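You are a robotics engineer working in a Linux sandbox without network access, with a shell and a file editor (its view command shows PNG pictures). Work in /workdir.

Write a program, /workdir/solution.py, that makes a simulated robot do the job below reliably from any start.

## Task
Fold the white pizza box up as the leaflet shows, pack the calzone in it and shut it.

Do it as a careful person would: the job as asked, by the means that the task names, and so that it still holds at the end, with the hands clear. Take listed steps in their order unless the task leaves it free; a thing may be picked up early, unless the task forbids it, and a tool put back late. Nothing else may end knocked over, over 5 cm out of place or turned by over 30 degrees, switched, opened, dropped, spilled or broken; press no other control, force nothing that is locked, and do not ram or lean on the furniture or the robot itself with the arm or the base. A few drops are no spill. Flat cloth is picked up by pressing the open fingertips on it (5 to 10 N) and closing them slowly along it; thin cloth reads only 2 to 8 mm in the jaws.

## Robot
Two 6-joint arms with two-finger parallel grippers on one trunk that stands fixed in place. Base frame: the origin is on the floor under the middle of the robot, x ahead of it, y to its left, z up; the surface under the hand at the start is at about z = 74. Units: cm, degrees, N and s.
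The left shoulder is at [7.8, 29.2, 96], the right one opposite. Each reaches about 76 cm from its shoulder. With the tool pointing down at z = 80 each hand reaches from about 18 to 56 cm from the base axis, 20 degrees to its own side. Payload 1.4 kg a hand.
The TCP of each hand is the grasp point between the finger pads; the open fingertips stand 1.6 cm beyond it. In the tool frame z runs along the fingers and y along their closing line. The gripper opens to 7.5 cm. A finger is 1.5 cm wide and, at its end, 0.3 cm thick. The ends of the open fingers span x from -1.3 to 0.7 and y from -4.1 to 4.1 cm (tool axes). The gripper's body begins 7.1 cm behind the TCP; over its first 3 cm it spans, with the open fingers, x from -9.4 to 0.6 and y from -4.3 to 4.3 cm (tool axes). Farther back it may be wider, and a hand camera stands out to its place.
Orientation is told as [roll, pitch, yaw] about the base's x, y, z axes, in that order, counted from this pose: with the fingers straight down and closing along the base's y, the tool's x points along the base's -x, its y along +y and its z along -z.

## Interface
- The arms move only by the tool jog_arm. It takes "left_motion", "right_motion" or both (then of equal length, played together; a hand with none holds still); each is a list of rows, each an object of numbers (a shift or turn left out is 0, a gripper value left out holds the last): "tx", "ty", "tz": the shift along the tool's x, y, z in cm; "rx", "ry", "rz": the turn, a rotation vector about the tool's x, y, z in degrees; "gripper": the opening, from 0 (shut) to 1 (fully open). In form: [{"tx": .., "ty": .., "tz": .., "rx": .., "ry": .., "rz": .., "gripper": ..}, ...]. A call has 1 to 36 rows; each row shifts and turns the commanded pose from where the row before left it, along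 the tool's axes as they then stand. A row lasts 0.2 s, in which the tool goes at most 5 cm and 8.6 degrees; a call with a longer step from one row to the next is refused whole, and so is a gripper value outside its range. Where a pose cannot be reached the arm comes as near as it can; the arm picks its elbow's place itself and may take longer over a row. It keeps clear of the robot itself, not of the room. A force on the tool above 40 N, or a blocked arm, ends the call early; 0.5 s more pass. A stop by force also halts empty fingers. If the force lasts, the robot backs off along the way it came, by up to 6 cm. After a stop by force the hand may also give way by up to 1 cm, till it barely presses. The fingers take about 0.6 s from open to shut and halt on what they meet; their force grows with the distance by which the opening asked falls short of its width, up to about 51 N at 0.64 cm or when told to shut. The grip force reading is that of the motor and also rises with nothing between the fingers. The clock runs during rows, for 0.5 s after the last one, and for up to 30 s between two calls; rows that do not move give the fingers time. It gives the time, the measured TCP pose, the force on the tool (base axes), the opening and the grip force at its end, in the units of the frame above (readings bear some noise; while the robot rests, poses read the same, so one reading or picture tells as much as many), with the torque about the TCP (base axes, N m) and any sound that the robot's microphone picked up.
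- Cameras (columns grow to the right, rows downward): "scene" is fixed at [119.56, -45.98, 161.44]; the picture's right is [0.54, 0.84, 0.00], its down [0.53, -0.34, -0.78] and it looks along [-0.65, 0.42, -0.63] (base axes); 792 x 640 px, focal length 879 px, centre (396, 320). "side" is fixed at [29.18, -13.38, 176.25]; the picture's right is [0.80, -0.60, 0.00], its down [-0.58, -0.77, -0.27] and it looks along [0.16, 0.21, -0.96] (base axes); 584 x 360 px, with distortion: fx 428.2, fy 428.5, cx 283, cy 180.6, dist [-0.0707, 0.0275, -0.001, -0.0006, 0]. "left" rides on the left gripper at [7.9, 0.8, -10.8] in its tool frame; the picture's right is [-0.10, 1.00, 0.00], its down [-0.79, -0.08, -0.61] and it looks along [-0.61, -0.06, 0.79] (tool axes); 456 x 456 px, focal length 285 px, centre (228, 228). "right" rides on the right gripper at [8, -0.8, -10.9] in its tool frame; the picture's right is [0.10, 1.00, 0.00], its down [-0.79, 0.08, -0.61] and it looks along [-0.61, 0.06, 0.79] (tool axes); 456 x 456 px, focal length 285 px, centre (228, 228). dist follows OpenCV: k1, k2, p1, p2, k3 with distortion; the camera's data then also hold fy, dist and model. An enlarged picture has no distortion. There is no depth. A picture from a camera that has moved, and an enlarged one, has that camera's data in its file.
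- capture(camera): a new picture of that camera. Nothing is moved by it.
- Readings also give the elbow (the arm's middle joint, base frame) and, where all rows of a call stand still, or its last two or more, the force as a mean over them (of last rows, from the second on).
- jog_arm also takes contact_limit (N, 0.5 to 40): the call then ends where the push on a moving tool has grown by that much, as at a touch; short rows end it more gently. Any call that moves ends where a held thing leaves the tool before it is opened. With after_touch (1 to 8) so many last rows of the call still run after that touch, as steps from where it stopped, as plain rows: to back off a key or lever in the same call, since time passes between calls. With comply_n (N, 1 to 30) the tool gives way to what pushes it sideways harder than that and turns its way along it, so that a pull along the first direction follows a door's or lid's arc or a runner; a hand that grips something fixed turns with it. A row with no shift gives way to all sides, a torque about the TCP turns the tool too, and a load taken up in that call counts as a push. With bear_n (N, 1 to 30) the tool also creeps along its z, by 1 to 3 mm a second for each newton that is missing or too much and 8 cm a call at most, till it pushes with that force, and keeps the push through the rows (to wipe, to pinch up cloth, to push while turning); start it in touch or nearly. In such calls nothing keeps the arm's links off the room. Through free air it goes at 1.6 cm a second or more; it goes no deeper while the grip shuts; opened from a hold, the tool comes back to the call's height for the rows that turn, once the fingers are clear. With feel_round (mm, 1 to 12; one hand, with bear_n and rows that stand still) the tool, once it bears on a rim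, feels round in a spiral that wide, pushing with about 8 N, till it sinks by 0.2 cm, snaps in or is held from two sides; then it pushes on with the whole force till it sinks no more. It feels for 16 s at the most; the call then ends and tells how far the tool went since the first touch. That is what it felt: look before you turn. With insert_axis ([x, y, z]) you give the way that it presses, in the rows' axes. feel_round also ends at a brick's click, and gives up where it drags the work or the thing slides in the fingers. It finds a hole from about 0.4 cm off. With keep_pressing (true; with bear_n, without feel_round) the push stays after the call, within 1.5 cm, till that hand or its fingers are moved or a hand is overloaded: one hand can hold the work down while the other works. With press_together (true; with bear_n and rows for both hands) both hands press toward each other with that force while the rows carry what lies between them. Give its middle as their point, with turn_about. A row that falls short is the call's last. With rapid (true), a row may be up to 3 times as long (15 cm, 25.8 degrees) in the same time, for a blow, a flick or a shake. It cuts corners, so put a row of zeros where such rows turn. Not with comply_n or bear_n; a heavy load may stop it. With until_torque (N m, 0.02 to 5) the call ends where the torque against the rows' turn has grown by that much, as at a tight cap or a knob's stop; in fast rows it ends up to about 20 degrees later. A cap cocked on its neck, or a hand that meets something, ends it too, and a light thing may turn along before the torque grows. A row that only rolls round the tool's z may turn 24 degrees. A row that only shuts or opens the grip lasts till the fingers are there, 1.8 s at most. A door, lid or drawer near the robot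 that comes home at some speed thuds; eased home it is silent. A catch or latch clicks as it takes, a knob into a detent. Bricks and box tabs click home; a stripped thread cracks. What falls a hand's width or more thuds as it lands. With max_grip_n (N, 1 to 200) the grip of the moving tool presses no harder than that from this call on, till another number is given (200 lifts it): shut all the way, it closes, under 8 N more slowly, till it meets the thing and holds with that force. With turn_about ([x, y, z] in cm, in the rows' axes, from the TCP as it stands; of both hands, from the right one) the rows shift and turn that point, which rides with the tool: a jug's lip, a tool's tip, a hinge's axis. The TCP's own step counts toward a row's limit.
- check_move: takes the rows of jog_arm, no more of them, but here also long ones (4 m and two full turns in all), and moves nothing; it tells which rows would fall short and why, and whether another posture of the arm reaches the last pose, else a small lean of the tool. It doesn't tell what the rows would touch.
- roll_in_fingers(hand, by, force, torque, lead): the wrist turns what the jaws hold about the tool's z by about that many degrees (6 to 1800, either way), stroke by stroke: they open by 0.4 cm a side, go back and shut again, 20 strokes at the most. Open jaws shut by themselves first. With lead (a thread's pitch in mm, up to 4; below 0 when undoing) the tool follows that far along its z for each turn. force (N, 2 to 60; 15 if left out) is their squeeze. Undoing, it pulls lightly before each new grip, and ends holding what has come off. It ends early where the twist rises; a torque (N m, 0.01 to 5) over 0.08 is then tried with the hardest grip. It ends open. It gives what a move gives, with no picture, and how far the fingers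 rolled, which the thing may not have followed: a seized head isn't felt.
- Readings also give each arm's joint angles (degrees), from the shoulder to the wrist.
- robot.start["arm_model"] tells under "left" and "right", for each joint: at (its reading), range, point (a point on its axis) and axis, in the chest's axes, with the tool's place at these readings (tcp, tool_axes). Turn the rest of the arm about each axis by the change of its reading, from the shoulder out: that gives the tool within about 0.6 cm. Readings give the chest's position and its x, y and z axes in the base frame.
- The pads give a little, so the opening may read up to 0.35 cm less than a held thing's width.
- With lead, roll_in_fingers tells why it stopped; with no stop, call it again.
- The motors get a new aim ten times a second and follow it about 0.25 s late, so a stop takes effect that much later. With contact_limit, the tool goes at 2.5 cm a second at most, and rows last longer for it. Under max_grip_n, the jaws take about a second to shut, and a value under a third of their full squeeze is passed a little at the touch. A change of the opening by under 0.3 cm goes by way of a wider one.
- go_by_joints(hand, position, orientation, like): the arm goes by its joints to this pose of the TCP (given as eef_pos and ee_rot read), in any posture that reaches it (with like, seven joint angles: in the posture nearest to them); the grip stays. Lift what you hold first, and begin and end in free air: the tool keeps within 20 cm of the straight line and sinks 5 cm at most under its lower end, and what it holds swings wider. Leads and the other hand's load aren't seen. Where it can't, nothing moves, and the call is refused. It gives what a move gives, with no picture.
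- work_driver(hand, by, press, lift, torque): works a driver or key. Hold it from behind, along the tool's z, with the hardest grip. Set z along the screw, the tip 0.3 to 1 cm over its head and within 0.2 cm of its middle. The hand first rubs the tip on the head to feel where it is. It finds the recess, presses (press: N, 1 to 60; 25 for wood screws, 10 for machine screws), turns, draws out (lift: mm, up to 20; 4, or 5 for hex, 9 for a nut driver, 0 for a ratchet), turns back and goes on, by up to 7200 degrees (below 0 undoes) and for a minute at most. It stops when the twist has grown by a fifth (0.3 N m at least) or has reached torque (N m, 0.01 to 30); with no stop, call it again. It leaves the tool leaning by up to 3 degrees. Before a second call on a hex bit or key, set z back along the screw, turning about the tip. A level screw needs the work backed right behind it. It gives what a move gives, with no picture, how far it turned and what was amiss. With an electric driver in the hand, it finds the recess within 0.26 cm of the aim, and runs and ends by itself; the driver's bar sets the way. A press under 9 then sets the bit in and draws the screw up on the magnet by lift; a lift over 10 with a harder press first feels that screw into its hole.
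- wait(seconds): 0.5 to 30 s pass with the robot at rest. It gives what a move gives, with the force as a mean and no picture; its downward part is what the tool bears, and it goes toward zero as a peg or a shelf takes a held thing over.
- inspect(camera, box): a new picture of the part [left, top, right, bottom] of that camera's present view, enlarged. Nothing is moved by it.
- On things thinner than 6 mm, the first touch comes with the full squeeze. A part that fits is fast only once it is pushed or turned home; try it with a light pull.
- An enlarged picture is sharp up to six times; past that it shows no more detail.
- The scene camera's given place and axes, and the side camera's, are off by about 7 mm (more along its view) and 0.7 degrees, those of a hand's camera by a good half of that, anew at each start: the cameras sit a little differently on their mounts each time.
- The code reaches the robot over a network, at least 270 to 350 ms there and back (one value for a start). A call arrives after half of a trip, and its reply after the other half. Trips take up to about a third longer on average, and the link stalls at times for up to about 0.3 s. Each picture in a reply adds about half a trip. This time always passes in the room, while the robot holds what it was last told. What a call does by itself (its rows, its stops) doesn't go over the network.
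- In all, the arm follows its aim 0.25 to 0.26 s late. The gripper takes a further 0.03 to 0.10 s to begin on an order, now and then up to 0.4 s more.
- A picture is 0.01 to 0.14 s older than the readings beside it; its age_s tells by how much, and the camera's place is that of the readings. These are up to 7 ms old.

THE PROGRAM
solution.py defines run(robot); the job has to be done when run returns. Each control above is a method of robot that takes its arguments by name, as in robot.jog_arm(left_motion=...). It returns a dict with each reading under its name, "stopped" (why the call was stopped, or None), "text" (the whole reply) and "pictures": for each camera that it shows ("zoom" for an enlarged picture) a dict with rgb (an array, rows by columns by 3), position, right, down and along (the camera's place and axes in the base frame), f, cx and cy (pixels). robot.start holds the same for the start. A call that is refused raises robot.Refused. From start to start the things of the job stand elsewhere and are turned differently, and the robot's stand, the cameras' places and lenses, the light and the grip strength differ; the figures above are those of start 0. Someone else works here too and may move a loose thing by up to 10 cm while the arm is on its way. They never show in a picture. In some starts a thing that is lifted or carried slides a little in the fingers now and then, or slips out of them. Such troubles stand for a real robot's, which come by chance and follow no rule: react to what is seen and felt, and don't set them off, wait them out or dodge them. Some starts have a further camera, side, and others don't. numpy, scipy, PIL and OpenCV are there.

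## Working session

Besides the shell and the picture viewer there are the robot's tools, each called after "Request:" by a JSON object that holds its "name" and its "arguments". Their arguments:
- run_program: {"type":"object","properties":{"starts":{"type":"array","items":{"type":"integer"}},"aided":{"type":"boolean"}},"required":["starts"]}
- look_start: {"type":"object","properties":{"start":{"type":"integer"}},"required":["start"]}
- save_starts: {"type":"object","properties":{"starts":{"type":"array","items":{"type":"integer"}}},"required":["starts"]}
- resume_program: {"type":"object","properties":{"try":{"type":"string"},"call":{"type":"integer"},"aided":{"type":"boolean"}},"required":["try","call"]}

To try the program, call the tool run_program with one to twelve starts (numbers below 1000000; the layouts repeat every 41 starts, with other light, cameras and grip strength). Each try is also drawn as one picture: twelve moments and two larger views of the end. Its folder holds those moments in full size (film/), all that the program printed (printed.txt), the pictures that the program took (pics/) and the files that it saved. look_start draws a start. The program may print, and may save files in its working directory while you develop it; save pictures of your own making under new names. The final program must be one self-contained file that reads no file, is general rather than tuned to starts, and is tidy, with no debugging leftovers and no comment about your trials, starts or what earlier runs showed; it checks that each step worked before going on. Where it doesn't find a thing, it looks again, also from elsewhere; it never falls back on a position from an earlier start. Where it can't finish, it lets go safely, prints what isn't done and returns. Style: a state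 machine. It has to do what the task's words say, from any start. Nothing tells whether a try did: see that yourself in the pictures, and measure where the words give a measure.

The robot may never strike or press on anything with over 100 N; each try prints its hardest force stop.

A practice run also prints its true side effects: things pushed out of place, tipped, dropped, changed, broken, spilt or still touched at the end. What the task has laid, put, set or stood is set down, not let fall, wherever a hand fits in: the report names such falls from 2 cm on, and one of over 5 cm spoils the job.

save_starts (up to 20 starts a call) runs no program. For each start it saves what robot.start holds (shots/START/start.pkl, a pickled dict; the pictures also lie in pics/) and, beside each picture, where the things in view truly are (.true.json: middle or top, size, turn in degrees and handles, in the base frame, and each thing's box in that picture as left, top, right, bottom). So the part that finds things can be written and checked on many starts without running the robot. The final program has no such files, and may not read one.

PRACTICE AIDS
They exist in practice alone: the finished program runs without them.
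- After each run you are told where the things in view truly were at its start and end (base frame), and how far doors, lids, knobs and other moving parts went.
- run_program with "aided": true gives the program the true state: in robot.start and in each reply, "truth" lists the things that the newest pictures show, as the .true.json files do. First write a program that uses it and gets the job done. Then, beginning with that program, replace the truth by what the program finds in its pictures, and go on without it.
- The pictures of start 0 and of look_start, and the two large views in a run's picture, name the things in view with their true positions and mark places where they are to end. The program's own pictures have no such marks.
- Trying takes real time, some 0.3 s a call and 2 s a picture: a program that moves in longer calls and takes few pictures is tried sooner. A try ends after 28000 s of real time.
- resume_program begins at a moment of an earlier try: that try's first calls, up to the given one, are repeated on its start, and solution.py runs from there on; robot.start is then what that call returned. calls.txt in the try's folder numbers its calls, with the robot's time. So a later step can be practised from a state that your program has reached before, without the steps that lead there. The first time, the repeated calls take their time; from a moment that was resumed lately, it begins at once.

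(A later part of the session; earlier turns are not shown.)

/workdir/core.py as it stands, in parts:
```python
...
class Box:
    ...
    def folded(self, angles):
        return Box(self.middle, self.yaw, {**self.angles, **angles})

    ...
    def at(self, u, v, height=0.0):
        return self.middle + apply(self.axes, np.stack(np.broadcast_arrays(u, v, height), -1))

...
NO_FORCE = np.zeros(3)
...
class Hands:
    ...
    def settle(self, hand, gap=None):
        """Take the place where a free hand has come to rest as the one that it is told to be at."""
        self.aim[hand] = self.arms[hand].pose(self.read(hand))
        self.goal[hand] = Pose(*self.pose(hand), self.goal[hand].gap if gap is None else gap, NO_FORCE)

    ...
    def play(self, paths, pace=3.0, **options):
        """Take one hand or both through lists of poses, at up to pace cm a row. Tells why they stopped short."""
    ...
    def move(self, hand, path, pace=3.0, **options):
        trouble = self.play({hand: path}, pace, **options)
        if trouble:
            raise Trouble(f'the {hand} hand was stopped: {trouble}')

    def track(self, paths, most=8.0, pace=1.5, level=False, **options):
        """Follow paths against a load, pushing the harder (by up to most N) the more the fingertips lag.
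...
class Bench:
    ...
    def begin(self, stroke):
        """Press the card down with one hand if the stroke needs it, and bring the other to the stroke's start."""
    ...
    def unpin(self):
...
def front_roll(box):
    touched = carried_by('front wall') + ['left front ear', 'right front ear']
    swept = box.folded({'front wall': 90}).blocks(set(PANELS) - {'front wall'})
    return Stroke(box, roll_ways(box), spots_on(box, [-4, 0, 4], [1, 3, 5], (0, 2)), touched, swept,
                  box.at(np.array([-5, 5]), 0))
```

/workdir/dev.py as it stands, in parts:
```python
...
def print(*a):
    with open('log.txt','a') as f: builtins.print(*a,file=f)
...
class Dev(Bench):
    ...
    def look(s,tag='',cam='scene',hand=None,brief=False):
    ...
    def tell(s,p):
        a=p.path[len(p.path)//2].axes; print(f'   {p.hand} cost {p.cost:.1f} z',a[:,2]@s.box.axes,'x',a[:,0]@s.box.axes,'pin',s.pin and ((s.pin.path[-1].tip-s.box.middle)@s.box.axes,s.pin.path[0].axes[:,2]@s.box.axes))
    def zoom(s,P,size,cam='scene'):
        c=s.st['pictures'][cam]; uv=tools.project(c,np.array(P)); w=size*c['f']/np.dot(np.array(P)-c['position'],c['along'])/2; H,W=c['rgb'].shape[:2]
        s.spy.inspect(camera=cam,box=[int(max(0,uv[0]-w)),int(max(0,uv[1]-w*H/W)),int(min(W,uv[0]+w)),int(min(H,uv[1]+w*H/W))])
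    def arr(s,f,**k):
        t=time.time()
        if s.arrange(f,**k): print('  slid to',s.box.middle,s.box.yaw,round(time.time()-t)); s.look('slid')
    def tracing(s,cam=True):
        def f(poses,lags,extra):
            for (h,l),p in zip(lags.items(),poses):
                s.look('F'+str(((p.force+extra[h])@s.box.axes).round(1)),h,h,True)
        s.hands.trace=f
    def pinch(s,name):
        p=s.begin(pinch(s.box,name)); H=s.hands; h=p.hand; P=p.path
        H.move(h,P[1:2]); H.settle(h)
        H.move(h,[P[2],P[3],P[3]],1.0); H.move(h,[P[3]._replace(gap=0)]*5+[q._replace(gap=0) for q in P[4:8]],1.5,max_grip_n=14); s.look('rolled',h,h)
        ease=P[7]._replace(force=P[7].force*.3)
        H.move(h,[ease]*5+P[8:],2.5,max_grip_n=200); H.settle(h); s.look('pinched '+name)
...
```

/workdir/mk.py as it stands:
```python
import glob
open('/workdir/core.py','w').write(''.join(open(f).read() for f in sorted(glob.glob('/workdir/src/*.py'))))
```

```bash
cd /workdir && cat src/c_box.py src/d_hands.py
```

```text
# ---------------------------------------------------------------- the box

CARD = 0.3
SIDES = {'left': -1, 'right': 1}
ENDS = {'front': -1, 'back': 1}
# A panel hangs on its parent at a point, reaches out from it in a direction and has an outline. All are
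# given in the flat blank: from the middle of the base, u to the right and v toward the lid.
Panel = namedtuple('Panel', 'parent hinge out outline')
Block = namedtuple('Block', 'middle axes half')


def blank_panels():
    def whole(half):
        return half + [(-u, v) for u, v in reversed(half)]

    panels = {
        'base': Panel(None, (0, 0), (0, -1), whole([(8.65, -9.15), (8.65, 9.15)])),
        'front wall': Panel('base', (0, -9.15), (0, -1), whole([(8.82, -14.46), (8.82, -9.15)])),
        'wall top': Panel('front wall', (0, -14.46), (0, -1), whole([(8.42, -15.12), (8.42, -14.46)])),
        'inner wall': Panel('wall top', (0, -15.12), (0, -1), whole(
            [(3.0, -20.37), (3.25, -20.7), (6.3, -20.7), (6.55, -20.37), (8.13, -20.37), (8.42, -15.12)])),
        'back wall': Panel('base', (0, 9.15), (0, 1), whole([(8.7, 9.15), (8.7, 14.46)])),
        'lid': Panel('back wall', (0, 14.46), (0, 1), whole([(8.33, 14.46), (8.33, 31.79)])),
        'lid flap': Panel('lid', (0, 31.79), (0, 1), whole([(7.7, 31.85), (6.56, 36.25)]))}
    wing = [(8.2, 15.0), (9.03, 15.15), (10.07, 15.83), (11.03, 16.94), (11.9, 18.4), (12.74, 19.95), (12.74, 29.4),
            (8.2, 31.2)]
    ear = [(9.05, 8.82), (13.83, 8.82), (13.83, 12.8), (12.85, 14.8), (9.05, 14.8)]
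    for side, s in SIDES.items():
        panels[f'{side} side'] = Panel('base', (8.65 * s, 0), (s, 0),
                                       [(8.65 * s, -8.9), (13.98 * s, -8.9), (13.98 * s, 8.9), (8.65 * s, 8.9)][::s])
        panels[f'{side} lid wing'] = Panel('lid', (8.2 * s, 24.5), (s, 0), [(u * s, v) for u, v in wing][::s])
        for end, e in ENDS.items():
            panels[f'{side} {end} ear'] = Panel(f'{side} side', (8.65 * s, 8.82 * e), (0, e),
                                                [(u * s, v * e) for u, v in ear][::s * e])
    return {name: Panel(p.parent, np.r_[p.hinge, 0.0], np.r_[p.out, 0.0], np.array([(u, v, 0) for u, v in p.outline]))
            for name, p in panels.items()}


PANELS = blank_panels()


def width(name):
    """How far a panel reaches from its crease."""
    panel = PANELS[name]
    return ((panel.outline - panel.hinge) @ panel.out).max()


def carried_by(name):
    """A panel and all that hang on it."""
    return [name] + [other for child, p in PANELS.items() if p.parent == name for other in carried_by(child)]


class Box:
    """Where the box lies, and by how many degrees each crease is folded."""

    def __init__(self, middle, yaw, angles=None):
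        self.middle, self.yaw = np.array([middle[0], middle[1], TABLE]), float(yaw)
        self.angles = {**dict.fromkeys(PANELS, 0.0), **(angles or {})}
        self.axes = turn(Z, yaw)
        self.u, self.v = self.axes[:, 0], self.axes[:, 1]

    def folded(self, angles):
        return Box(self.middle, self.yaw, {**self.angles, **angles})

    def toward(self, other, share):
        """The box on its way to the place of another."""
        return Box(self.middle + (other.middle - self.middle) * share, self.yaw + (other.yaw - self.yaw) * share,
                   self.angles)

    def rim(self):
        """Points all along the panels' edges."""
        outlines = [self.outline(name) for name in PANELS]
        return np.concatenate([np.linspace(a, b, int(np.linalg.norm(b - a) / 2.5) + 1, endpoint=False)
                               for outline in outlines for a, b in zip(outline, np.roll(outline, 1, 0))])

    def at(self, u, v, height=0.0):
        return self.middle + apply(self.axes, np.stack(np.broadcast_arrays(u, v, height), -1))

    def frame(self, name):
        """The turn and the shift that take a panel's middle plane from the flat blank to the room."""
        panel = PANELS[name]
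        if panel.parent is None:
            return self.axes, self.middle + Z * CARD / 2
        axes, shift = self.frame(panel.parent)
        fold = turn(np.cross(panel.out, Z), self.angles[name])
        return axes @ fold, shift + axes @ (panel.hinge - fold @ panel.hinge)

    def crease(self, name):
        """A point on a panel's crease, the way it points when flat, and the way it folds."""
        axes, shift = self.frame(PANELS[name].parent)
        return shift + axes @ PANELS[name].hinge, axes @ PANELS[name].out, axes[:, 2]

    def outline(self, name):
        axes, shift = self.frame(name)
        return shift + PANELS[name].outline @ axes.T

    def blocks(self, without=()):
        """The panels that stand off the table, as things to keep clear of."""
        blocks = []
        for name, panel in PANELS.items():
            if name not in without and self.outline(name)[:, 2].max() > TABLE + 1.8:
                axes, shift = self.frame(name)
                low, high = panel.outline.min(0), panel.outline.max(0)
                blocks.append(Block(shift + axes @ (low + high) / 2, axes, (high - low + Z * CARD) / 2))
        return blocks


# ---------------------------------------------------------------- moving the hands

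# The point between the fingertips, the tool's axes, the opening and the force to press with.
Pose = namedtuple('Pose', 'tip axes gap force')
NO_FORCE = np.zeros(3)
FULL_GRIP = 200


def between(a, b, share):
    axes = a.axes @ from_vector(to_vector(a.axes.T @ b.axes) * share)
    return Pose(a.tip + (b.tip - a.tip) * share, axes, b.gap, a.force + (b.force - a.force) * share)


def tcp(tip, axes):
    return tip - TIP * axes[..., 2]


class Hands:
    """Takes the fingertips along paths in the room, allowing for the arms' errors and their give."""

    def __init__(self, robot, start):
        self.robot, self.reply = robot, robot.start
        self.arms = {hand: Arm(start, hand) for hand in HANDS}
        self.aim, self.goal = {}, {}
        for hand in HANDS:
            self.settle(hand, self.opening(hand))

    def note(self, reply):
        if 'left_joint angles' in reply:
            self.reply = reply
        return reply

    def read(self, hand):
        return self.arms[hand].angles(self.reply[f'{hand}_joint angles'])

    def joints(self, hand):
        return self.read(hand) + self.arms[hand].error(self.read(hand))

    def pose(self, hand):
        return self.arms[hand].pose(self.joints(hand))

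    def opening(self, hand):
        return self.reply[f'{hand}_grip_width']

    def balls(self, hand):
        return self.arms[hand].balls(self.joints(hand), self.opening(hand))

    def settle(self, hand, gap=None):
        """Take the place where a free hand has come to rest as the one that it is told to be at."""
        self.aim[hand] = self.arms[hand].pose(self.read(hand))
        self.goal[hand] = Pose(*self.pose(hand), self.goal[hand].gap if gap is None else gap, NO_FORCE)

    def wait(self, seconds):
        for part in np.diff(np.r_[np.arange(0, seconds, 30), seconds]):
            self.note(self.robot.wait(seconds=float(max(part, 0.5))))

    def play(self, paths, pace=3.0, **options):
        """Take one hand or both through lists of poses, at up to pace cm a row. Tells why they stopped short."""
        last = {hand: self.goal[hand] for hand in paths}
        steps = {hand: [] for hand in paths}
        for poses in zip(*paths.values()):
            count = max(self.rows_for(last[hand], pose, pace) for hand, pose in zip(paths, poses))
            for hand, pose in zip(paths, poses):
                steps[hand] += [between(last[hand], pose, k / count) for k in range(1, count + 1)]
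                last[hand] = pose
        rows = self.rows(steps)
        self.goal.update(last)
        for first in range(0, len(rows[next(iter(rows))]), 36):
            reply = self.note(self.robot.jog_arm(
                **{f'{hand}_motion': rows[hand][first:first + 36] for hand in rows}, **options))
            trouble = reply['stopped'] or ('out of reach' if 'out of reach' in reply['text'] else None)
            if trouble:
                for hand in paths:
                    self.settle(hand, self.opening(hand))
                return trouble
        return None

    def move(self, hand, path, pace=3.0, **options):
        trouble = self.play({hand: path}, pace, **options)
        if trouble:
            raise Trouble(f'the {hand} hand was stopped: {trouble}')

    def track(self, paths, most=8.0, pace=1.5, level=False, **options):
        """Follow paths against a load, pushing the harder (by up to most N) the more the fingertips lag.

        Gives each hand's lag at the end.
        """
        extra, lags = dict.fromkeys(paths, NO_FORCE), {}
        for poses in zip(*paths.values()):
            for _ in range(3):
                trouble = self.play({hand: [pose._replace(force=pose.force + extra[hand])]
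                                     for hand, pose in zip(paths, poses)}, pace, **options)
                if trouble:
                    raise Trouble(f'a hand was stopped: {trouble}')
                for hand, pose in zip(paths, poses):
                    lags[hand] = (pose.tip - self.pose(hand)[0]) * [1, 1, not level]
                    push = extra[hand] + 0.7 * np.linalg.solve(self.arms[hand].give(self.joints(hand)), lags[hand])
                    push *= [1, 1, not level]
                    extra[hand] = push * min(1, most / (np.linalg.norm(push) + 1e-9))
                self.trace(poses, lags, extra)
                if max(np.linalg.norm(lag) for lag in lags.values()) < 0.55:
                    break
        return lags

    def trace(self, poses, lags, extra):
        pass

    @staticmethod
    def rows_for(a, b, pace):
        shift = max(np.linalg.norm(b.tip - a.tip), np.linalg.norm(tcp(b.tip, b.axes) - tcp(a.tip, a.axes)))
        swing = np.linalg.norm(to_vector(a.axes.T @ b.axes))
        return int(max(shift / pace, swing / min(8, 3.5 * pace), np.linalg.norm(b.force - a.force) / 4)) + 1

    def rows(self, steps):
        rows = {hand: [] for hand in steps}
        aims = {hand: [Pose(*self.arms[hand].command(p.tip, p.axes, p.force), p.gap, NO_FORCE) for p in poses]
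                for hand, poses in steps.items()}
        for poses in zip(*aims.values()):
            begin = {hand: Pose(*self.aim[hand], 0, NO_FORCE) for hand in steps}
            count = max(self.rows_for(begin[hand], pose, 4.8) for hand, pose in zip(steps, poses))
            for hand, pose in zip(steps, poses):
                for k in range(1, count + 1):
                    (tip, axes), new = self.aim[hand], between(begin[hand], pose, k / count)
                    step = np.r_[axes.T @ (tcp(new.tip, new.axes) - tcp(tip, axes)), to_vector(axes.T @ new.axes),
                                 np.clip(pose.gap / JAWS, 0, 1)]
                    rows[hand].append(dict(zip(('tx', 'ty', 'tz', 'rx', 'ry', 'rz', 'gripper'), step.round(4).tolist())))
                    self.aim[hand] = new.tip, new.axes
        return rows
```

```bash
cd /workdir && cat src/e_plan.py src/f_work.py
```

```text
# ---------------------------------------------------------------- planning

BEAM = Block(np.array([2.3, 0, 82.0]), np.eye(3), np.array([14.3, 43, 3.0]))
MAST = Block(np.array([-1.0, 0, 110.0]), np.eye(3), np.array([5, 5, 25.0]))
ARM_ROOM = 1.2
ON_HAND = FINGER_BALLS + len(PALM)
# Ways to do one stroke: tips[way, moment], axes[way, moment], gaps[moment], forces[moment] and cost[way].
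Ways = namedtuple('Ways', 'tips axes gaps forces cost')
Plan = namedtuple('Plan', 'cost hand path balls')


def block_gap(points, blocks):
    """The distance of each point from the nearest block."""
    gap = np.full(points.shape[:-1], 99.0)
    for block in blocks:
        beyond = np.abs((points - block.middle) @ block.axes) - block.half
        gap = np.minimum(gap, np.linalg.norm(np.maximum(beyond, 0), axis=-1) + np.minimum(beyond.max(-1), 0))
    return gap


def clearance(balls, things, card, swept=()):
    """By how much an arm has more room than it needs: from the robot, the table, other things and the card.

    The fingers alone may come near the swept card.
    """
    room = block_gap(balls, card) - RADII
    room[..., :-2] = np.minimum(room, block_gap(balls, [BEAM, MAST]) - RADII - 1.0)[..., :-2]
    room = np.minimum(room, block_gap(balls, things) - RADII - 1.0)
    body = np.minimum(block_gap(balls, swept), balls[..., 2] - TABLE) - RADII - 0.4
    own = np.linalg.norm(balls[..., :ON_HAND, None, :] - balls[..., None, -7:, :], axis=-1) - RADII[:ON_HAND, None]
    return np.minimum(np.minimum(room.min(-1), body[..., FINGER_BALLS:].min(-1)), own.min((-1, -2)) - 5.5)


def leaning(toward, degrees):
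    """The fingers' direction when their tips lean from straight down toward a level direction."""
    degrees = np.asarray(degrees, float)[..., None]
    return -Z * cos(degrees) + toward * sin(degrees)


def attitudes(leans, bearings=12, rolls=12):
    """Tool axes that lean by these angles to all sides, rolled all the way round."""
    pointing = [leaning(level(b), lean) for lean in leans for b in np.arange(0, 360, 360 / bearings if lean else 360)]
    return tool(np.array(pointing)[:, None], level(np.arange(0, 360, 360 / rolls))).reshape(-1, 3, 3)


def lean_of(axes):
    return np.degrees(np.arccos(np.clip(-axes[..., 2, 2], -1, 1)))


def bulge(axes, direction):
    """How far the end of the shut fingers stands out from its middle in a direction."""
    x, y, _ = np.moveaxis(np.abs(apply(inverse(axes), direction)), -1, 0)
    return 0.75 * x + 0.3 * y


def overhang(axes, direction):
    """By how many degrees the flank of the shut fingers that faces this way draws back from their tip."""
    edges = unit([(0, 0.25, -1), (0, -0.25, -1), (-0.84, 0.25, -1), (-0.84, -0.25, -1)])
    return -np.degrees(np.arcsin((apply(inverse(axes), direction) @ edges.T).max(-1)))


def feasible(arm, hand, ways, things, card, swept=(), most=40):
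    """The best ways that one arm can take, as plans."""
    tips, axes = ways.tips, np.broadcast_to(ways.axes, ways.tips.shape + (3,))
    q, room = arm.solve(tips, axes)
    room = np.where(np.abs(np.diff(q, axis=1)).max((1, 2), initial=0) < 60, room.min(1), -1)
    cost = ways.cost + 0.02 * np.maximum(14 - room, 0) ** 2
    good = np.flatnonzero(room > 3)
    good = good[np.argsort(cost[good])][:12 * most]
    balls = arm.balls(q[good], ways.gaps)
    clear = clearance(balls, things, card, swept).min(1, initial=9)
    cost = cost[good] + 0.4 * np.maximum(1.5 - clear, 0) ** 2
    return [Plan(cost[k], hand, [Pose(*pose) for pose in zip(tips[good[k]], axes[good[k]], ways.gaps, ways.forces)],
                 balls[k]) for k in np.argsort(cost) if clear[k] > 0][:most]


def best_pair(works, helps):
    """The best plan for the work, with one for the other hand that keeps out of its way."""
    best = (np.inf, None, None)
    for work in sorted(works, key=lambda plan: plan.cost):
        others = helps[OTHER[work.hand]]
        if not others or work.cost + others[0].cost >= best[0]:
            continue
        moments = work.balls[np.linspace(0, len(work.balls) - 1, 7).round().astype(int)]
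        gaps = ball_gap(np.array([plan.balls[-1] for plan in others])[:, None], moments).min(1)
        costs = work.cost + np.array([plan.cost for plan in others]) + 0.25 * np.maximum(4.5 - gaps, 0) ** 2
        costs[gaps < ARM_ROOM] = np.inf
        if costs.min() < best[0]:
            best = (costs.min(), work, others[costs.argmin()])
    return best


def route(arm, begin, end, gap, things, card, other):
    """Joint angles that lead from one posture to another with room to spare, or None."""
    def legs(a, b):
        return a[..., None, :] + (b - a)[..., None, :] * np.linspace(0, 1, 14)[:, None]

    def room(q):
        balls = arm.balls(q, gap)
        return np.minimum(np.minimum(clearance(balls, things, card), ball_gap(balls, other) - ARM_ROOM),
                          balls[..., :FINGER_BALLS, 2].min(-1) - TABLE - 2)

    def free(a, b):
        a, b = np.broadcast_arrays(a, b)
        q = legs(a, b)
        tips = arm.pose(q)[0]
        need = 2.0
        for place, spare in zip(places, spares):
            need = np.minimum(need, spare - 0.3 + 0.2 * np.linalg.norm(tips - place, axis=-1))
        return (room(q) >= need).all(-1)

    places, spares = arm.pose(np.array([begin, end]))[0], room(np.array([begin, end]))
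    if free(begin, end):
        return [end]
    random = np.random.default_rng(0)
    for spread in (12, 25, 45):
        stops = begin + (end - begin) * random.uniform(-0.1, 1.1, (160, 1)) + random.normal(0, spread, (160, 6))
        stops = np.clip(stops - [0, spread / 2, 0, 0, 0, 0], *(arm.limits + [8, -8]).T)
        stops[:, 2] = np.maximum(stops[:, 2], 25)
        stops = stops[room(stops) > 2]
        stops = stops[np.argsort(np.linalg.norm(stops - begin, axis=1) + np.linalg.norm(stops - end, axis=1))][:70]
        out, home = free(begin, stops), free(stops, end)
        if (out & home).any():
            return [stops[out & home][0], end]
        for first in stops[out][:6]:
            onward = stops[home][:12][free(first, stops[home][:12])]
            if len(onward):
                return [first, onward[0], end]
    return None


def leaflet_blocks(middle, yaw):
    """The leaflet's leaning sheet and the prop behind it."""
    axes, foot = turn(Z, yaw), np.r_[middle[:2], TABLE]
    return [Block(foot + axes @ [0, -2.5, 13.2], axes @ turn(X, -27), np.array([21, 0.4, 14.9])),
            Block(foot + axes @ [0, 4.8, 8], axes, np.array([21, 4.9, 8]))]


def board_blocks(middle, yaw):
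    """The serving board, and the calzone however it lies on it."""
    axes, foot = turn(Z, yaw), np.r_[middle[:2], TABLE]
    return [Block(foot, axes, np.array([10, 6, 1.2])), Block(foot, axes, np.array([6, 5, 4.2]))]


# ---------------------------------------------------------------- working with one hand while the other holds

PIN_FORCE = 12.0
SLIDE_FORCE = 6.0
HOVER = 7.5
# The box before a stroke, the ways to do it, the ways to hold the card down meanwhile, the panels that the
# fingers may touch, the room that those sweep, and the points under which the table has to be.
Stroke = namedtuple('Stroke', 'box ways pins touched swept borne')


def pin_ways(spots, costs):
    """Shut fingers come down on one of some spots of the card and press on it."""
    axes = attitudes((0, 15, 30, 42), 8, 8)
    tips = spots[:, None] + Z * bulge(axes, -Z)[:, None]
    tips = tips[:, :, None] + Z * np.array([HOVER, 3, 0])[:, None]
    cost = np.asarray(costs)[:, None] + (lean_of(axes) / 35) ** 2
    return Ways(tips.reshape(-1, 3, 3), np.tile(axes, (len(spots), 1, 1))[:, None], np.zeros(3), np.zeros((3, 3)),
                cost.ravel())


class Bench:
    """Both arms at work on the box, among the things that are to stay as they are."""

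    def __init__(self, hands):
        self.hands, self.arms = hands, hands.arms
        self.box, self.things, self.edge, self.pin = None, [], None, None

    def parked(self, hand):
        side = 1 if hand == 'left' else -1
        return np.array([-12.0 * side, -12, 105, 70, 90, 0])

    def travel(self, hand, end, gap, grip=FULL_GRIP):
        """Take a free hand to a posture; the other makes way if it has to and can."""
        hands, arm, other = self.hands, self.arms[hand], OTHER[hand]

        def find():
            return route(arm, hands.joints(hand), end, gap, self.things, self.box.blocks(), hands.balls(other))

        stops = find()
        if stops is None and not (self.pin and self.pin.hand == other):
            self.park(other)
            stops = find()
        if stops is None:
            raise Trouble(f'no clear way for the {hand} arm')
        path, last = [], hands.joints(hand)
        for stop in stops:
            count = int(np.abs(stop - last).max() / 3) + 2
            path += [Pose(*arm.pose(q), gap, NO_FORCE) for q in np.linspace(last, stop, count)[1:]]
            last = stop
        hands.settle(hand)
        hands.move(hand, thinned(path), 4.5, max_grip_n=grip)
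        hands.settle(hand)

    def park(self, hand):
        if self.pin and self.pin.hand == hand:
            self.unpin()
        if np.abs(self.hands.joints(hand) - self.parked(hand)).max() > 10:
            pin, self.pin = self.pin, Plan(0, OTHER[hand], None, None)
            try:
                self.travel(hand, self.parked(hand), self.hands.goal[hand].gap)
            finally:
                self.pin = pin

    def approach(self, plan):
        first = plan.path[0]
        self.travel(plan.hand, self.arms[plan.hand].solve(first.tip, first.axes)[0], first.gap)

    def on_table(self, points):
        """How far points lie inside the table's near edge."""
        return points @ self.edge[0] - self.edge[1]

    def choose(self, stroke):
        """The cost of a stroke, the best plan for it, and that for the hand that holds the card down."""
        if self.on_table(stroke.borne).min() < 1:
            return np.inf, None, None
        card = stroke.box.blocks(stroke.touched)
        works = [plan for hand in HANDS
                 for plan in feasible(self.arms[hand], hand, stroke.ways, self.things, card, stroke.swept)]
        if stroke.pins is None:
            return min([(work.cost, work, None) for work in works] + [(np.inf, None, None)], key=lambda c: c[0])
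        card = stroke.box.blocks()
        return best_pair(works, {hand: feasible(self.arms[hand], hand, stroke.pins, self.things, card, most=120)
                                 for hand in HANDS if any(work.hand != hand for work in works)})

    def begin(self, stroke):
        """Press the card down with one hand if the stroke needs it, and bring the other to the stroke's start."""
        _, work, pin = self.choose(stroke)
        if work is None:
            raise Trouble('the arms do not reach there')
        self.unpin()
        first = pin or work
        if ball_gap(first.balls, self.hands.balls(OTHER[first.hand])).min() < 3:
            self.park(OTHER[first.hand])
        if pin:
            self.approach(pin)
            self.hands.move(pin.hand, pin.path[1:2])
            self.hands.settle(pin.hand)
            self.pin = pin
            self.hands.move(pin.hand, [pin.path[2], pin.path[2]._replace(force=-Z * PIN_FORCE)], 1.5)
        self.approach(work)
        return work

    def places(self):
        """The places that the box can be slid to in a straight line, and the effort of each."""
        box = self.box
        steps = np.array(list(itertools.product(range(-21, 22, 3), range(-21, 22, 3), range(-48, 49, 8))), float)
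        rim = (box.rim() - box.middle)
        stand = box.at(np.array([-6, 6, 6, -6]), np.array([-6, -6, 6, 6])) - box.middle

        def room(steps):
            spin, middle = inverse(turn(Z, steps[:, 2])), (box.middle + steps * [1, 1, 0])[:, None]
            points = middle + rim @ spin
            return np.stack([block_gap(points, self.things).min(1) - 2.0, block_gap(points, [BEAM]).min(1) - 1.5,
                             self.on_table(middle + stand @ spin).min(1) - 1.0], -1)

        now = np.minimum(room(np.zeros((1, 3))), 0)
        for share in (1, 0.5, 0.25, 0.75):
            steps = steps[(room(steps * share) >= now * (1 - share) - 0.1).all(1)]
        effort = np.hypot(np.hypot(steps[:, 0], steps[:, 1]) / 10, steps[:, 2] / 25)
        return [(effort[k], Box(box.middle + steps[k] * [1, 1, 0], box.yaw + steps[k, 2], box.angles))
                for k in np.argsort(effort) if effort[k] > 0]

    def arrange(self, strokes, good=4.0):
        """Slide the box, if need be, to where the arms can do the strokes that strokes(box) yields."""
        def rate(box, limit):
            worst = 0
            for stroke in strokes(box):
                worst = max(worst, self.choose(stroke)[0])
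                if worst >= limit:
                    break
            return worst

        best = (rate(self.box, np.inf), None, None)
        if best[0] < good:
            return False
        for effort, box in self.places():
            if effort + 1.5 >= best[0]:
                break
            cost = rate(box, best[0] - effort - 0.5) + effort + 0.5
            plans = self.slide_plans(box) if cost < best[0] else None
            if plans:
                best = (cost, box, plans)
        if not np.isfinite(best[0]):
            raise Trouble('there is no place for the box where the arms reach it')
        if best[1]:
            self.slide(best[2])
            self.box = best[1]
        return best[1] is not None

    def slide_plans(self, goal):
        """Plans for both hands to press on the card, well apart, and take it to another place."""
        stops = [self.box.toward(goal, share) for share in (0, 0, 0, 0, 0.25, 0.5, 0.75, 1, 1, 1)]
        heights = np.array([HOVER, 3, 0, 0, 0, 0, 0, 0, 0, HOVER])
        forces = -Z * SLIDE_FORCE * np.array([0, 0, 0, 1, 1, 1, 1, 1, 0, 0])[:, None]
        axes = attitudes((0, 15, 30, 42), 8, 8)
        spots = np.array(list(itertools.product((-4.5, 0, 4.5), (-5, 0, 5))) + [
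            (u, v) for v, name in ((-12, 'front wall'), (12, 'back wall')) for u in (-4, 4)
            if abs(self.box.angles[name]) < 4])
        tracks = np.stack([box.at(*spots.T, CARD) for box in stops], 1)
        tracks = tracks[self.on_table(tracks).min(1) > 2]
        tips = (tracks + Z * heights[:, None])[:, None] + Z * bulge(axes, -Z)[:, None, None]
        ways = Ways(tips.reshape(-1, len(stops), 3), np.tile(axes, (len(tracks), 1, 1))[:, None], np.zeros(len(stops)),
                    forces, np.tile((lean_of(axes) / 35) ** 2, len(tracks)))
        plans = []
        for hand in HANDS:
            plans.append([plan for plan in feasible(self.arms[hand], hand, ways, self.things, [], most=150)
                          if all((block_gap(plan.balls[k], stops[k].blocks()) - RADII).min() > 0 for k in (2, 7))])
        if not all(plans):
            return None
        left, right = (np.array([plan.balls[[2, 5, 7]] for plan in side[:70]]) for side in plans)
        apart = np.linalg.norm(left[:, None, 0, 0] - right[:, 0, 0], axis=-1)
        gaps = np.array([ball_gap(balls, right).min(1) for balls in left])
        costs = np.add.outer(*([plan.cost for plan in side[:70]] for side in plans))
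        costs += (np.maximum(16 - apart, 0) / 4) ** 2 + 0.25 * np.maximum(4.5 - gaps, 0) ** 2
        costs[(gaps < ARM_ROOM) | (apart < 9)] = np.inf
        pair = np.unravel_index(costs.argmin(), costs.shape)
        return [with_drag(side[k]) for side, k in zip(plans, pair)] if np.isfinite(costs.min()) else None

    def slide(self, plans):
        self.unpin()
        if ball_gap(plans[0].balls[0], self.hands.balls('right')) < 3:
            self.park('right')
        for plan in plans:
            self.approach(plan)
        paths = {plan.hand: plan.path for plan in plans}
        for first, last in ((1, 2), (2, 4), (4, 8), (8, 10)):
            part = {hand: path[first:last] for hand, path in paths.items()}
            if first == 4:
                self.hands.track(part, level=True)
            elif self.hands.play(part, 1.5 if first == 2 else 3):
                raise Trouble('sliding the box was stopped')
            if first in (1, 8):
                for hand in HANDS:
                    self.hands.settle(hand)

    def unpin(self):
        if self.pin:
            pin, self.pin = self.pin, None
            if ball_gap(pin.balls, self.hands.balls(OTHER[pin.hand])).min() < ARM_ROOM:
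                self.pin = pin
                self.park(OTHER[pin.hand])
                self.pin = None
            self.hands.move(pin.hand, pin.path[::-1])
            self.hands.settle(pin.hand)


def with_drag(plan):
    """A plan for sliding, with the force that the table's friction takes."""
    path = list(plan.path)
    for k in range(4, 8):
        path[k] = path[k]._replace(force=path[k].force + unit(path[k].tip - path[k - 1].tip) * 0.55 * SLIDE_FORCE)
    return plan._replace(path=path)


def thinned(path):
    """Every pose of a dense path that a row at full speed would end on."""
    kept = [path[0]]
    for pose, after in zip(path[1:], path[2:]):
        if Hands.rows_for(kept[-1], after, 4.5) > 1:
            kept.append(pose)
    return kept + path[-1:]
```

```bash
cd /workdir && cat src/g_folds.py dev.py
```

```text
# ---------------------------------------------------------------- strokes on the card

def ray(out, fold, degrees):
    """The way that a panel points from its crease when it is folded so far."""
    degrees = np.asarray(degrees, float)[..., None]
    return out * cos(degrees) + fold * sin(degrees)


def pinch_ways(box, name, places=(0, -3, 3)):
    """One fingertip presses on the card while the other pinches a flat panel's edge up, which breaks its crease."""
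    hinge, out, _ = box.crease(name)
    along = np.cross(out, Z)
    rolls = np.array([-3, -3, -3, -3, 0, 15, 30, 45, 45, 45, 0])
    rises = np.array([HOVER, 2, 0, 0, 0, 0, 0, 0, 0.5, 2.5, HOVER])
    forces = -Z * np.array([0, 0, 0, 18, 18, 18, 18, 18, 0, 0, 0])[:, None]
    tips, axes, cost = [], [], []
    for place, tilt, flip in itertools.product(places, range(-40, 41, 10), (1, -1)):
        upright = tool(leaning(along, tilt), out * flip)
        middle = hinge + along * place + out * (width(name) + 0.6 - JAWS / 2) + Z * 0.75 * abs(sin(tilt))
        inner = middle - out * JAWS / 2 + Z * CARD / 2
        rolled = turn(along, np.maximum(rolls, 0) * (rises < HOVER))
        tips.append(inner + apply(rolled, middle - inner) + Z * rises[:, None] + out * np.r_[[0] * 9, 1, 2][:, None])
        axes.append(turn(along, rolls) @ upright)
        cost.append((tilt / 25) ** 2 + (place / 5) ** 2)
    return Ways(np.array(tips), np.array(axes), np.full(len(rolls), JAWS), forces, np.array(cost))


def sweep_ways(box, name, top, push, places=(0, -3, 3)):
    """Shut fingers take the raised edge of a panel up on their flank, and then over its crease with their tip."""
    hinge, out, _ = box.crease(name)
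    edge, begin = width(name), box.angles[name]
    axes = attitudes((15, 25, 35, 45, 55))
    wedge = overhang(axes, -out)
    axes, wedge = axes[wedge > 0], wedge[wedge > 0]
    angles = np.r_[[begin] * 4, np.arange(begin, top - 8, 13), top]
    rays, normals = ray(out, Z, angles), ray(out, Z, angles + 90)
    flank = np.maximum(angles, 90 - wedge[:, None])
    facing = ray(out, Z, flank + 90)
    lap = np.clip(edge * sin(begin) - 0.45 - bulge(axes, -Z), 0.3, 1.2)[:, None] + 0 * angles
    tips = hinge + rays * edge - ray(out, Z, flank) * lap[..., None] - normals * CARD / 2
    tips = tips - facing * bulge(axes[:, None], facing)[..., None]
    tips[:, :4] += out * np.array([1.8, 1.8, 1.3, 0.3])[:, None] + Z * np.array([HOVER - 1, 2, 0, 0])[:, None]
    forces = normals * np.interp(angles, (begin, begin + 20), (1, push))[:, None]
    forces = (forces - rays * np.interp(angles, (35, 80), (2.0, 0))[:, None]) * (np.arange(len(angles)) > 3)[:, None]
    tips = tips + (np.cross(out, Z) * np.array(places)[:, None])[:, None, None]
    cost = ((wedge - 10) / 15) ** 2 + (lean_of(axes) / 45) ** 2 + (np.array(places)[:, None] / 5) ** 2
    return Ways(tips.reshape(-1, len(forces), 3), np.tile(axes, (len(places), 1, 1))[:, None], np.zeros(len(forces)),
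                forces, cost.ravel())


def ear_ways(box, name, top=158, push=2.0):
    """A fingertip takes an ear round low down, where its push does not tip the side wall over."""
    hinge, out, fold = box.crease(name)
    up = np.cross(out, fold) * np.sign(np.cross(out, fold)[2])
    angles = np.r_[[min(box.angles[name], 60)] * 3, np.linspace(min(box.angles[name], 60), top, 11), top, top]
    backs = np.r_[2.2, 2.2, 1.6, [0] * 11, 1.5, 2.5]
    normals, rays = ray(out, fold, angles + 90), ray(out, fold, angles)
    contact = hinge + rays * 4.4 + up * 1.5
    contact[:, 2] = TABLE + np.maximum(contact[:, 2] - TABLE - 0.3, 1.2) + np.r_[HOVER, 2.5, [0] * 12, 0.5, HOVER - 1]
    base = attitudes((0, 15, 30, 45), 8, 12)[:, None]
    wanted = np.interp(angles, (30, 80, 100, 130), (4, -12, -12, 0))
    tilt = np.zeros((len(base), len(angles)))
    spindles = np.cross(-up, normals)
    for _ in range(4):
        axes = Rotation.from_rotvec(np.radians(tilt)[..., None].reshape(-1, 1) * np.tile(spindles, (len(base), 1)))
        axes = axes.as_matrix().reshape(tilt.shape + (3, 3)) @ base
        tilt = np.maximum(tilt + wanted - overhang(axes, normals), 0)
    behind = CARD / 2 + backs + bulge(axes, normals) + 3.8 * np.tan(np.radians(np.maximum(-overhang(axes, normals), 0)))
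    tips = contact - normals * behind[..., None] + Z * bulge(axes, -Z)[..., None]
    forces = normals * push * (backs == 0)[:, None]
    cost = (lean_of(axes).max(1) / 40) ** 2 + (tilt.max(1) / 40) ** 2
    return Ways(tips, axes, np.zeros(len(angles)), forces, cost)


def roll_ways(box):
    """One finger raises the front wall by the inner wall and rolls that over; the other then backs the wall."""
    begin = box.angles['front wall'], box.angles['wall top'] + box.angles['inner wall']
    stages = [begin] * 5 + [(wall, max(begin[1], bend)) for wall, bend in (
        (8, 36), (20, 42), (35, 45), (50, 45), (65, 45), (80, 45)) if wall > begin[0] + 5]
    stages += [(90, bend) for bend in (50, 62, 75, 90, 105, 120, 135, 150, 165, 180) if bend > begin[1]]
    walls, bends = np.array(stages).T
    leans = np.interp(bends, (115, 170), (24, 0))
    leads, normals = [], []
    for (wall, bend), lean in zip(stages, leans):
        axes, shift = box.folded({'front wall': wall, 'wall top': min(bend, 90),
                                  'inner wall': max(bend - 90, 0)}).frame('inner wall')
        edge = shift + axes @ [0, -20.37, -CARD / 2]
        flank = max(wall + bend, 104 - lean)
        leads.append(edge - ray(-box.v, Z, flank) * 1.5 - ray(-box.v, Z, flank + 90) * 0.3 * (bend < 100))
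        normals.append(axes[:, 2])
    leads, normals = np.array(leads), np.array(normals)
    leads[:4] += -box.v * np.array([1.8, 1.8, 1.3, 0.3])[:, None] + Z * np.array([HOVER - 1, 2, 0, 0])[:, None]
    gaps = ((leads - box.middle) @ box.v + 9.5) / cos(leans) * np.interp(bends, (49, 75), (0, 1)) * (walls == 90)
    closing = ray(box.v, Z, leans)
    tips = leads - closing * gaps[:, None] / 2
    forces = normals * np.where(walls < 90, 3.0, 5.0)[:, None] * (np.arange(len(walls)) > 4)[:, None]
    forces *= np.where(bends[:, None] > 80, Z, 1)
    upright = tool(leaning(box.v, leans), closing)
    choices = list(itertools.product(range(-40, 41, 10), (0, 180)))
    axes = np.array([upright @ turn(Y, tilt) @ turn(Z, flip) for tilt, flip in choices])
    tilts = np.array(choices)[:, 0]
    return Ways(tips + 0.75 * np.abs(sin(tilts))[:, None, None] * Z, axes, gaps, forces, (tilts / 25) ** 2)


def spots_on(box, us, vs, best):
    us, vs = (grid.ravel() for grid in np.meshgrid(us, vs))
    return pin_ways(box.at(us, vs, CARD), (np.hypot(us - best[0], vs - best[1]) / 6) ** 2)


def pinch(box, name):
    hinge, out, _ = box.crease(name)
    return Stroke(box, pinch_ways(box, name), None, carried_by(name), (), hinge + out * np.array([[-2], [width(name) + 1]]))


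def side_sweep(box, side):
    name, s = f'{side} side', SIDES[side]
    return Stroke(box, sweep_ways(box, name, 150, 5), spots_on(box, [s, -s, -3 * s], [-5, 0, 5], (-2 * s, 0)),
                  carried_by(name), (), box.at(np.array([-5, 5]), 0))


def ear_sweep(box, side, end):
    s, e = SIDES[side], ENDS[end]
    return Stroke(box, ear_ways(box, f'{side} {end} ear'), spots_on(box, [-4, 0, 4], [-5 * e, -2 * e, e], (0, -2 * e)),
                  carried_by(f'{side} side'), (), box.at(np.array([-5, 5]), 0))


def front_roll(box):
    touched = carried_by('front wall') + ['left front ear', 'right front ear']
    swept = box.folded({'front wall': 90}).blocks(set(PANELS) - {'front wall'})
    return Stroke(box, roll_ways(box), spots_on(box, [-4, 0, 4], [1, 3, 5], (0, 2)), touched, swept,
                  box.at(np.array([-5, 5]), 0))
import builtins, pickle, time
from core import *
import core, tools
np.set_printoptions(suppress=True,precision=2,linewidth=200)
def print(*a):
    with open('log.txt','a') as f: builtins.print(*a,file=f)
core.print=print
CAL={22:{'left':([-0.8,-0.44,-0.02,0.71,-0.18,1.1],[0,0.02,0.09,0.68,0.07,0.79]),'right':([1.25,-4.26,4.09,-5.53,0.61,-1.45],[0,0.24,-0.1,0.22,2.13,0.4])}}
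def start(n): return pickle.load(open(f'/workdir/shots/{n}/start.pkl','rb'))
def things22():
    return leaflet_blocks((52,40),-45)+board_blocks((62.6,-18),-135)
class Spy:
    def __init__(s,robot): s.r=robot; s.start=robot.start; s.Refused=robot.Refused; s.truth={}; s.n=0; s.take(robot.start)
    def take(s,r):
        for t in r.get('truth') or []: s.truth[t['name'].replace('white pizza box ','').replace('white pizza ','')]=t
    def __getattr__(s,k):
        def f(**a):
            r=getattr(s.r,k)(**a); s.n+=1; s.take(r)
            extra=[l[:200] for l in r['text'].split('\n') if l and not l.startswith(('time','left_','right_','chest','stops so far')) and 'joints allow' not in l]
            if extra and k in('jog_arm','wait'): print('  !!',s.n,extra)
            return r
        return f
def short(k): return ''.join(w[0] for w in k.split())
class Dev(Bench):
    def __init__(s,robot,n=22,base=0):
        s.spy=Spy(robot); s.spy.n=base; s.st=start(n); super().__init__(Hands(s.spy,s.st))
        for h in HANDS:
            s.arms[h].offsets=s.arms[h].signs*CAL[n][h][0]; s.arms[h].sag=np.array(CAL[n][h][1]); s.hands.settle(h)
        s.things=things22(); s.edge=(level(45),14); s.look()
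    def look(s,tag='',cam='scene',hand=None,brief=False):
        for c in cam.split(): s.hands.note(s.spy.capture(camera=c))
        t=s.spy.truth; b=t['box']; yaw=b['yaw']
        if 'front wall' in t and 'back wall' in t and abs(b['tilt'])<3:
            y=bearing(np.array(t['back wall']['pivot'])-t['front wall']['pivot'])-90
            if abs(wrap(y-yaw))<1: yaw=y
        s.box=Box(b['centre'],yaw,{k:v['now'] for k,v in t.items() if 'now' in v})
        x=''; old=getattr(s,'shown',{}); s.shown=dict(s.box.angles)
        if brief:
            g=s.hands.goal[hand]; print(f'#{s.spy.n}',tag,'tip',((s.hands.pose(hand)[0]-s.box.middle)@s.box.axes).round(1),'lag',((g.tip-s.hands.pose(hand)[0])@s.box.axes).round(1),' '.join(f'{short(k)}={v:.0f}' for k,v in s.box.angles.items() if abs(v-old.get(k,0))>.7),f"tilt{b['tilt']}"*(b['tilt']>1)); return
        if hand:
            g=s.hands.goal[hand]; f=lambda v,n=1:'('+' '.join(f'{x:.{n}f}' for x in v)+')'; B=s.box
            x=f"{hand[0]} tip{f((s.hands.pose(hand)[0]-B.middle)@B.axes)} goal{f((g.tip-B.middle)@B.axes)} F{f(np.array(s.hands.reply[hand+'_contact_force'])@B.axes,0)} g{s.hands.opening(hand)}"
        print(f"#{s.spy.n} t{s.hands.reply['time']:.0f} {tag} {x} box({b['centre'][0]},{b['centre'][1]},{yaw:.1f},{b['tilt']})",' '.join(f'{short(k)}={v:.0f}' for k,v in s.box.angles.items() if abs(v)>1))
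    def tell(s,p):
        a=p.path[len(p.path)//2].axes; print(f'   {p.hand} cost {p.cost:.1f} z',a[:,2]@s.box.axes,'x',a[:,0]@s.box.axes,'pin',s.pin and ((s.pin.path[-1].tip-s.box.middle)@s.box.axes,s.pin.path[0].axes[:,2]@s.box.axes))
    def zoom(s,P,size,cam='scene'):
        c=s.st['pictures'][cam]; uv=tools.project(c,np.array(P)); w=size*c['f']/np.dot(np.array(P)-c['position'],c['along'])/2; H,W=c['rgb'].shape[:2]
        s.spy.inspect(camera=cam,box=[int(max(0,uv[0]-w)),int(max(0,uv[1]-w*H/W)),int(min(W,uv[0]+w)),int(min(H,uv[1]+w*H/W))])
    def arr(s,f,**k):
        t=time.time()
        if s.arrange(f,**k): print('  slid to',s.box.middle,s.box.yaw,round(time.time()-t)); s.look('slid')
    def tracing(s,cam=True):
        def f(poses,lags,extra):
            for (h,l),p in zip(lags.items(),poses):
                s.look('F'+str(((p.force+extra[h])@s.box.axes).round(1)),h,h,True)
        s.hands.trace=f
    def pinch(s,name):
        p=s.begin(pinch(s.box,name)); H=s.hands; h=p.hand; P=p.path
        H.move(h,P[1:2]); H.settle(h)
        H.move(h,[P[2],P[3],P[3]],1.0); H.move(h,[P[3]._replace(gap=0)]*5+[q._replace(gap=0) for q in P[4:8]],1.5,max_grip_n=14); s.look('rolled',h,h)
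        ease=P[7]._replace(force=P[7].force*.3)
        H.move(h,[ease]*5+P[8:],2.5,max_grip_n=200); H.settle(h); s.look('pinched '+name)
    def sweep(s,stroke,holds=()):
        p=s.begin(stroke); s.tell(p); H=s.hands; h=p.hand; P=p.path
        H.move(h,P[1:2]); H.settle(h); H.move(h,P[2:5],1.0); H.track({h:P[5:]}); s.look('top',h,h)
        for t in holds: H.wait(t)
        if holds: s.look('held',h,h)
        back=[q._replace(force=NO_FORCE,tip=q.tip-unit(q.force)*.3) for q in P[:6:-1]]
        H.move(h,back+[P[0]],1.8); H.settle(h); s.look('swept')
    def ear(s,stroke,hold=0):
        p=s.begin(stroke); s.tell(p); H=s.hands; h=p.hand; P=p.path
        H.move(h,P[1:2]); H.settle(h)
        H.move(h,P[2:4],1.0); H.track({h:P[4:14]},4); s.look('top',h,h)
        if hold: H.wait(hold)
        H.move(h,P[14:],1.5); H.settle(h); s.look('folded')
```

```bash
cd /workdir && tail -8 runs/034_start22/calls.txt | cut -c1-200; cat lg; ./lg | tail -15 | cut -c1-220; cat tools.py | head -70
```

```text
255 531.8 s jog_arm
256 532.8 s jog_arm
257 533.2 s capture
258 533.7 s capture
259 535.0 s jog_arm
260 536.5 s jog_arm
261 536.8 s capture
262 543.5 s jog_arm
#!/bin/bash
d=$(ls -d /workdir/runs/* | tail -${1:-1} | head -1); echo $d; cut -c1-220 $d/log.txt
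/workdir/runs/034_start22
#258 t533   box(35.8,7.1,63.7,0) ls=87 lfe=84 lbe=32 rs=77 rfe=152 rbe=92
  !! 259 ['right hand out of reach, approached as far as the arm can: row 1 (row 1: the arm would meet the other arm; short by 2.6 cm and 0.0 degrees)']
out of reach
None
#261 t536 free  box(35.8,7.1,63.7,0) ls=87 lfe=84 lbe=32 rs=73 rfe=88 rbe=92
TROUBLE the arms do not reach there
import json, pickle, numpy as np, cv2, glob, os
from PIL import Image
def montage(files, out, cols=3, scale=1.0, labels=None):
    ims=[cv2.imread(f) if isinstance(f,str) else f for f in files]
    ims=[cv2.resize(i,None,fx=scale,fy=scale,interpolation=cv2.INTER_AREA if scale<1 else cv2.INTER_CUBIC) for i in ims]
    h=max(i.shape[0] for i in ims); w=max(i.shape[1] for i in ims)
    rows=(len(ims)+cols-1)//cols
    M=np.zeros((rows*h,cols*w,3),np.uint8)
    for k,i in enumerate(ims):
        r,c=divmod(k,cols); M[r*h:r*h+i.shape[0],c*w:c*w+i.shape[1]]=i
        if labels: cv2.putText(M,str(labels[k]),(c*w+4,r*h+18),0,0.6,(0,255,255),2)
    cv2.imwrite(out,M)
def truth(s):
    d={}
    for f in glob.glob(f'shots/{s}/pics/*.true.json'):
        for t in json.load(open(f))['things']: d[t['name']]=t
    return d
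def project(cam,P):
    P=np.asarray(P,float)-np.asarray(cam['position'])
    x=P@np.asarray(cam['right']);y=P@np.asarray(cam['down']);z=P@np.asarray(cam['along'])
    z=np.where(z<1e-3,1e-3,z)
    x=x/z;y=y/z
    if cam.get('dist') is not None:
        k1,k2,p1,p2,k3=cam['dist'];r2=np.minimum(x*x+y*y,4)
        k=1+k1*r2+k2*r2*r2+k3*r2**3
        x,y=x*k+2*p1*x*y+p2*(r2+2*x*x),y*k+p1*(r2+2*y*y)+2*p2*x*y
    return np.stack([cam['f']*x+cam['cx'],cam.get('fy',cam['f'])*y+cam['cy']],-1)
def topview(cam,z=74.2,x0=-10,x1=100,y0=-50,y1=70,s=5):
    xs=x1-np.arange(int((x1-x0)*s))/s; ys=y1-np.arange(int((y1-y0)*s))/s
    X,Y=np.meshgrid(xs,ys,indexing='ij')
    uv=project(cam,np.stack([X,Y,np.full_like(X,z)],-1)).astype(np.float32)
    return cv2.remap(cam['rgb'][...,::-1].copy(),uv[...,0]-.5,uv[...,1]-.5,cv2.INTER_LINEAR)
def loadpic(f):
    c=json.load(open(f[:-4]+'.json')); c['rgb']=cv2.imread(f)[...,::-1].copy(); return c
def boxview(cam,B,u0=-17,u1=17,v0=-24,v1=18,s=30,z=0.3,grid=True):
    us=u0+(np.arange(int((u1-u0)*s))+.5)/s; vs=v1-(np.arange(int((v1-v0)*s))+.5)/s
    V,U=np.meshgrid(vs,us,indexing='ij')
    P=B.c+np.stack([U,V,np.full_like(U,z)],-1)@B.R.T
    uv=project(cam,P).astype(np.float32)
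    im=cv2.remap(cam['rgb'][...,::-1].copy(),uv[...,0]-.5,uv[...,1]-.5,cv2.INTER_CUBIC)
    if grid:
        for u in range(int(u0)+1,int(u1)):
            for v in range(int(v0)+1,int(v1)):
                cv2.circle(im,(int((u-u0)*s),int((v1-v)*s)),2 if u%5==0 and v%5==0 else 1,(255,0,0),-1)
    return im
```

View /workdir/start0/pics/000_scene.png

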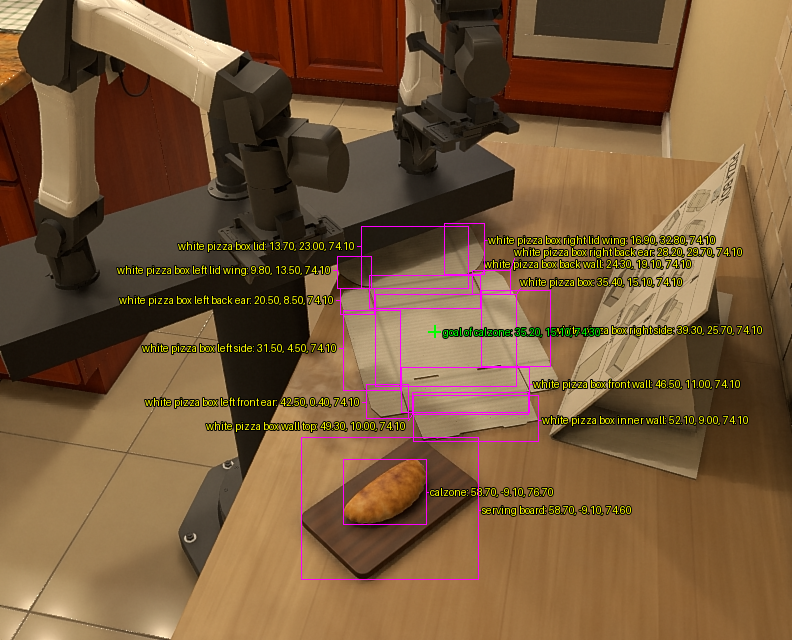

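```bash
cd /workdir && cat > solution.py <<'E'
import sys; sys.path.insert(0,'/workdir')
from dev import *
def run(robot):
    b=Dev(robot,base=262); H=b.hands
    try:
        h='right'; g=H.goal[h]; print(H.play({h:[g._replace(gap=0,tip=g.tip+Z*8)]})); H.settle(h)
        b.look('free')
        b.arr(lambda box:[pinch(box,'inner wall'),front_roll(box.folded({'inner wall':28}))])
        b.pinch('inner wall'); b.pinch('inner wall')
        b.look('before roll')
        p=b.begin(front_roll(b.box)); b.tell(p); h=p.hand; P=p.path; b.tracing()
        H.move(h,P[1:2]); H.settle(h); H.move(h,P[2:5],1.0); H.track({h:P[5:]},max_grip_n=25); b.zoom(b.box.at(0,-8,3),30)
        H.move(h,[H.goal[h]._replace(gap=0)]*5,max_grip_n=40); b.look('squeezed',h,h)
        H.move(h,[P[-1]._replace(gap=3,force=NO_FORCE)]*3+[P[-1]._replace(gap=3,force=NO_FORCE,tip=P[-1].tip+Z*8)]); H.settle(h); b.look('done'); b.zoom(b.box.at(0,-8,3),30)
        b.unpin()
    except Trouble as e: print('TROUBLE',e)
E
python3 mk.py
```

```text
(no output)
```

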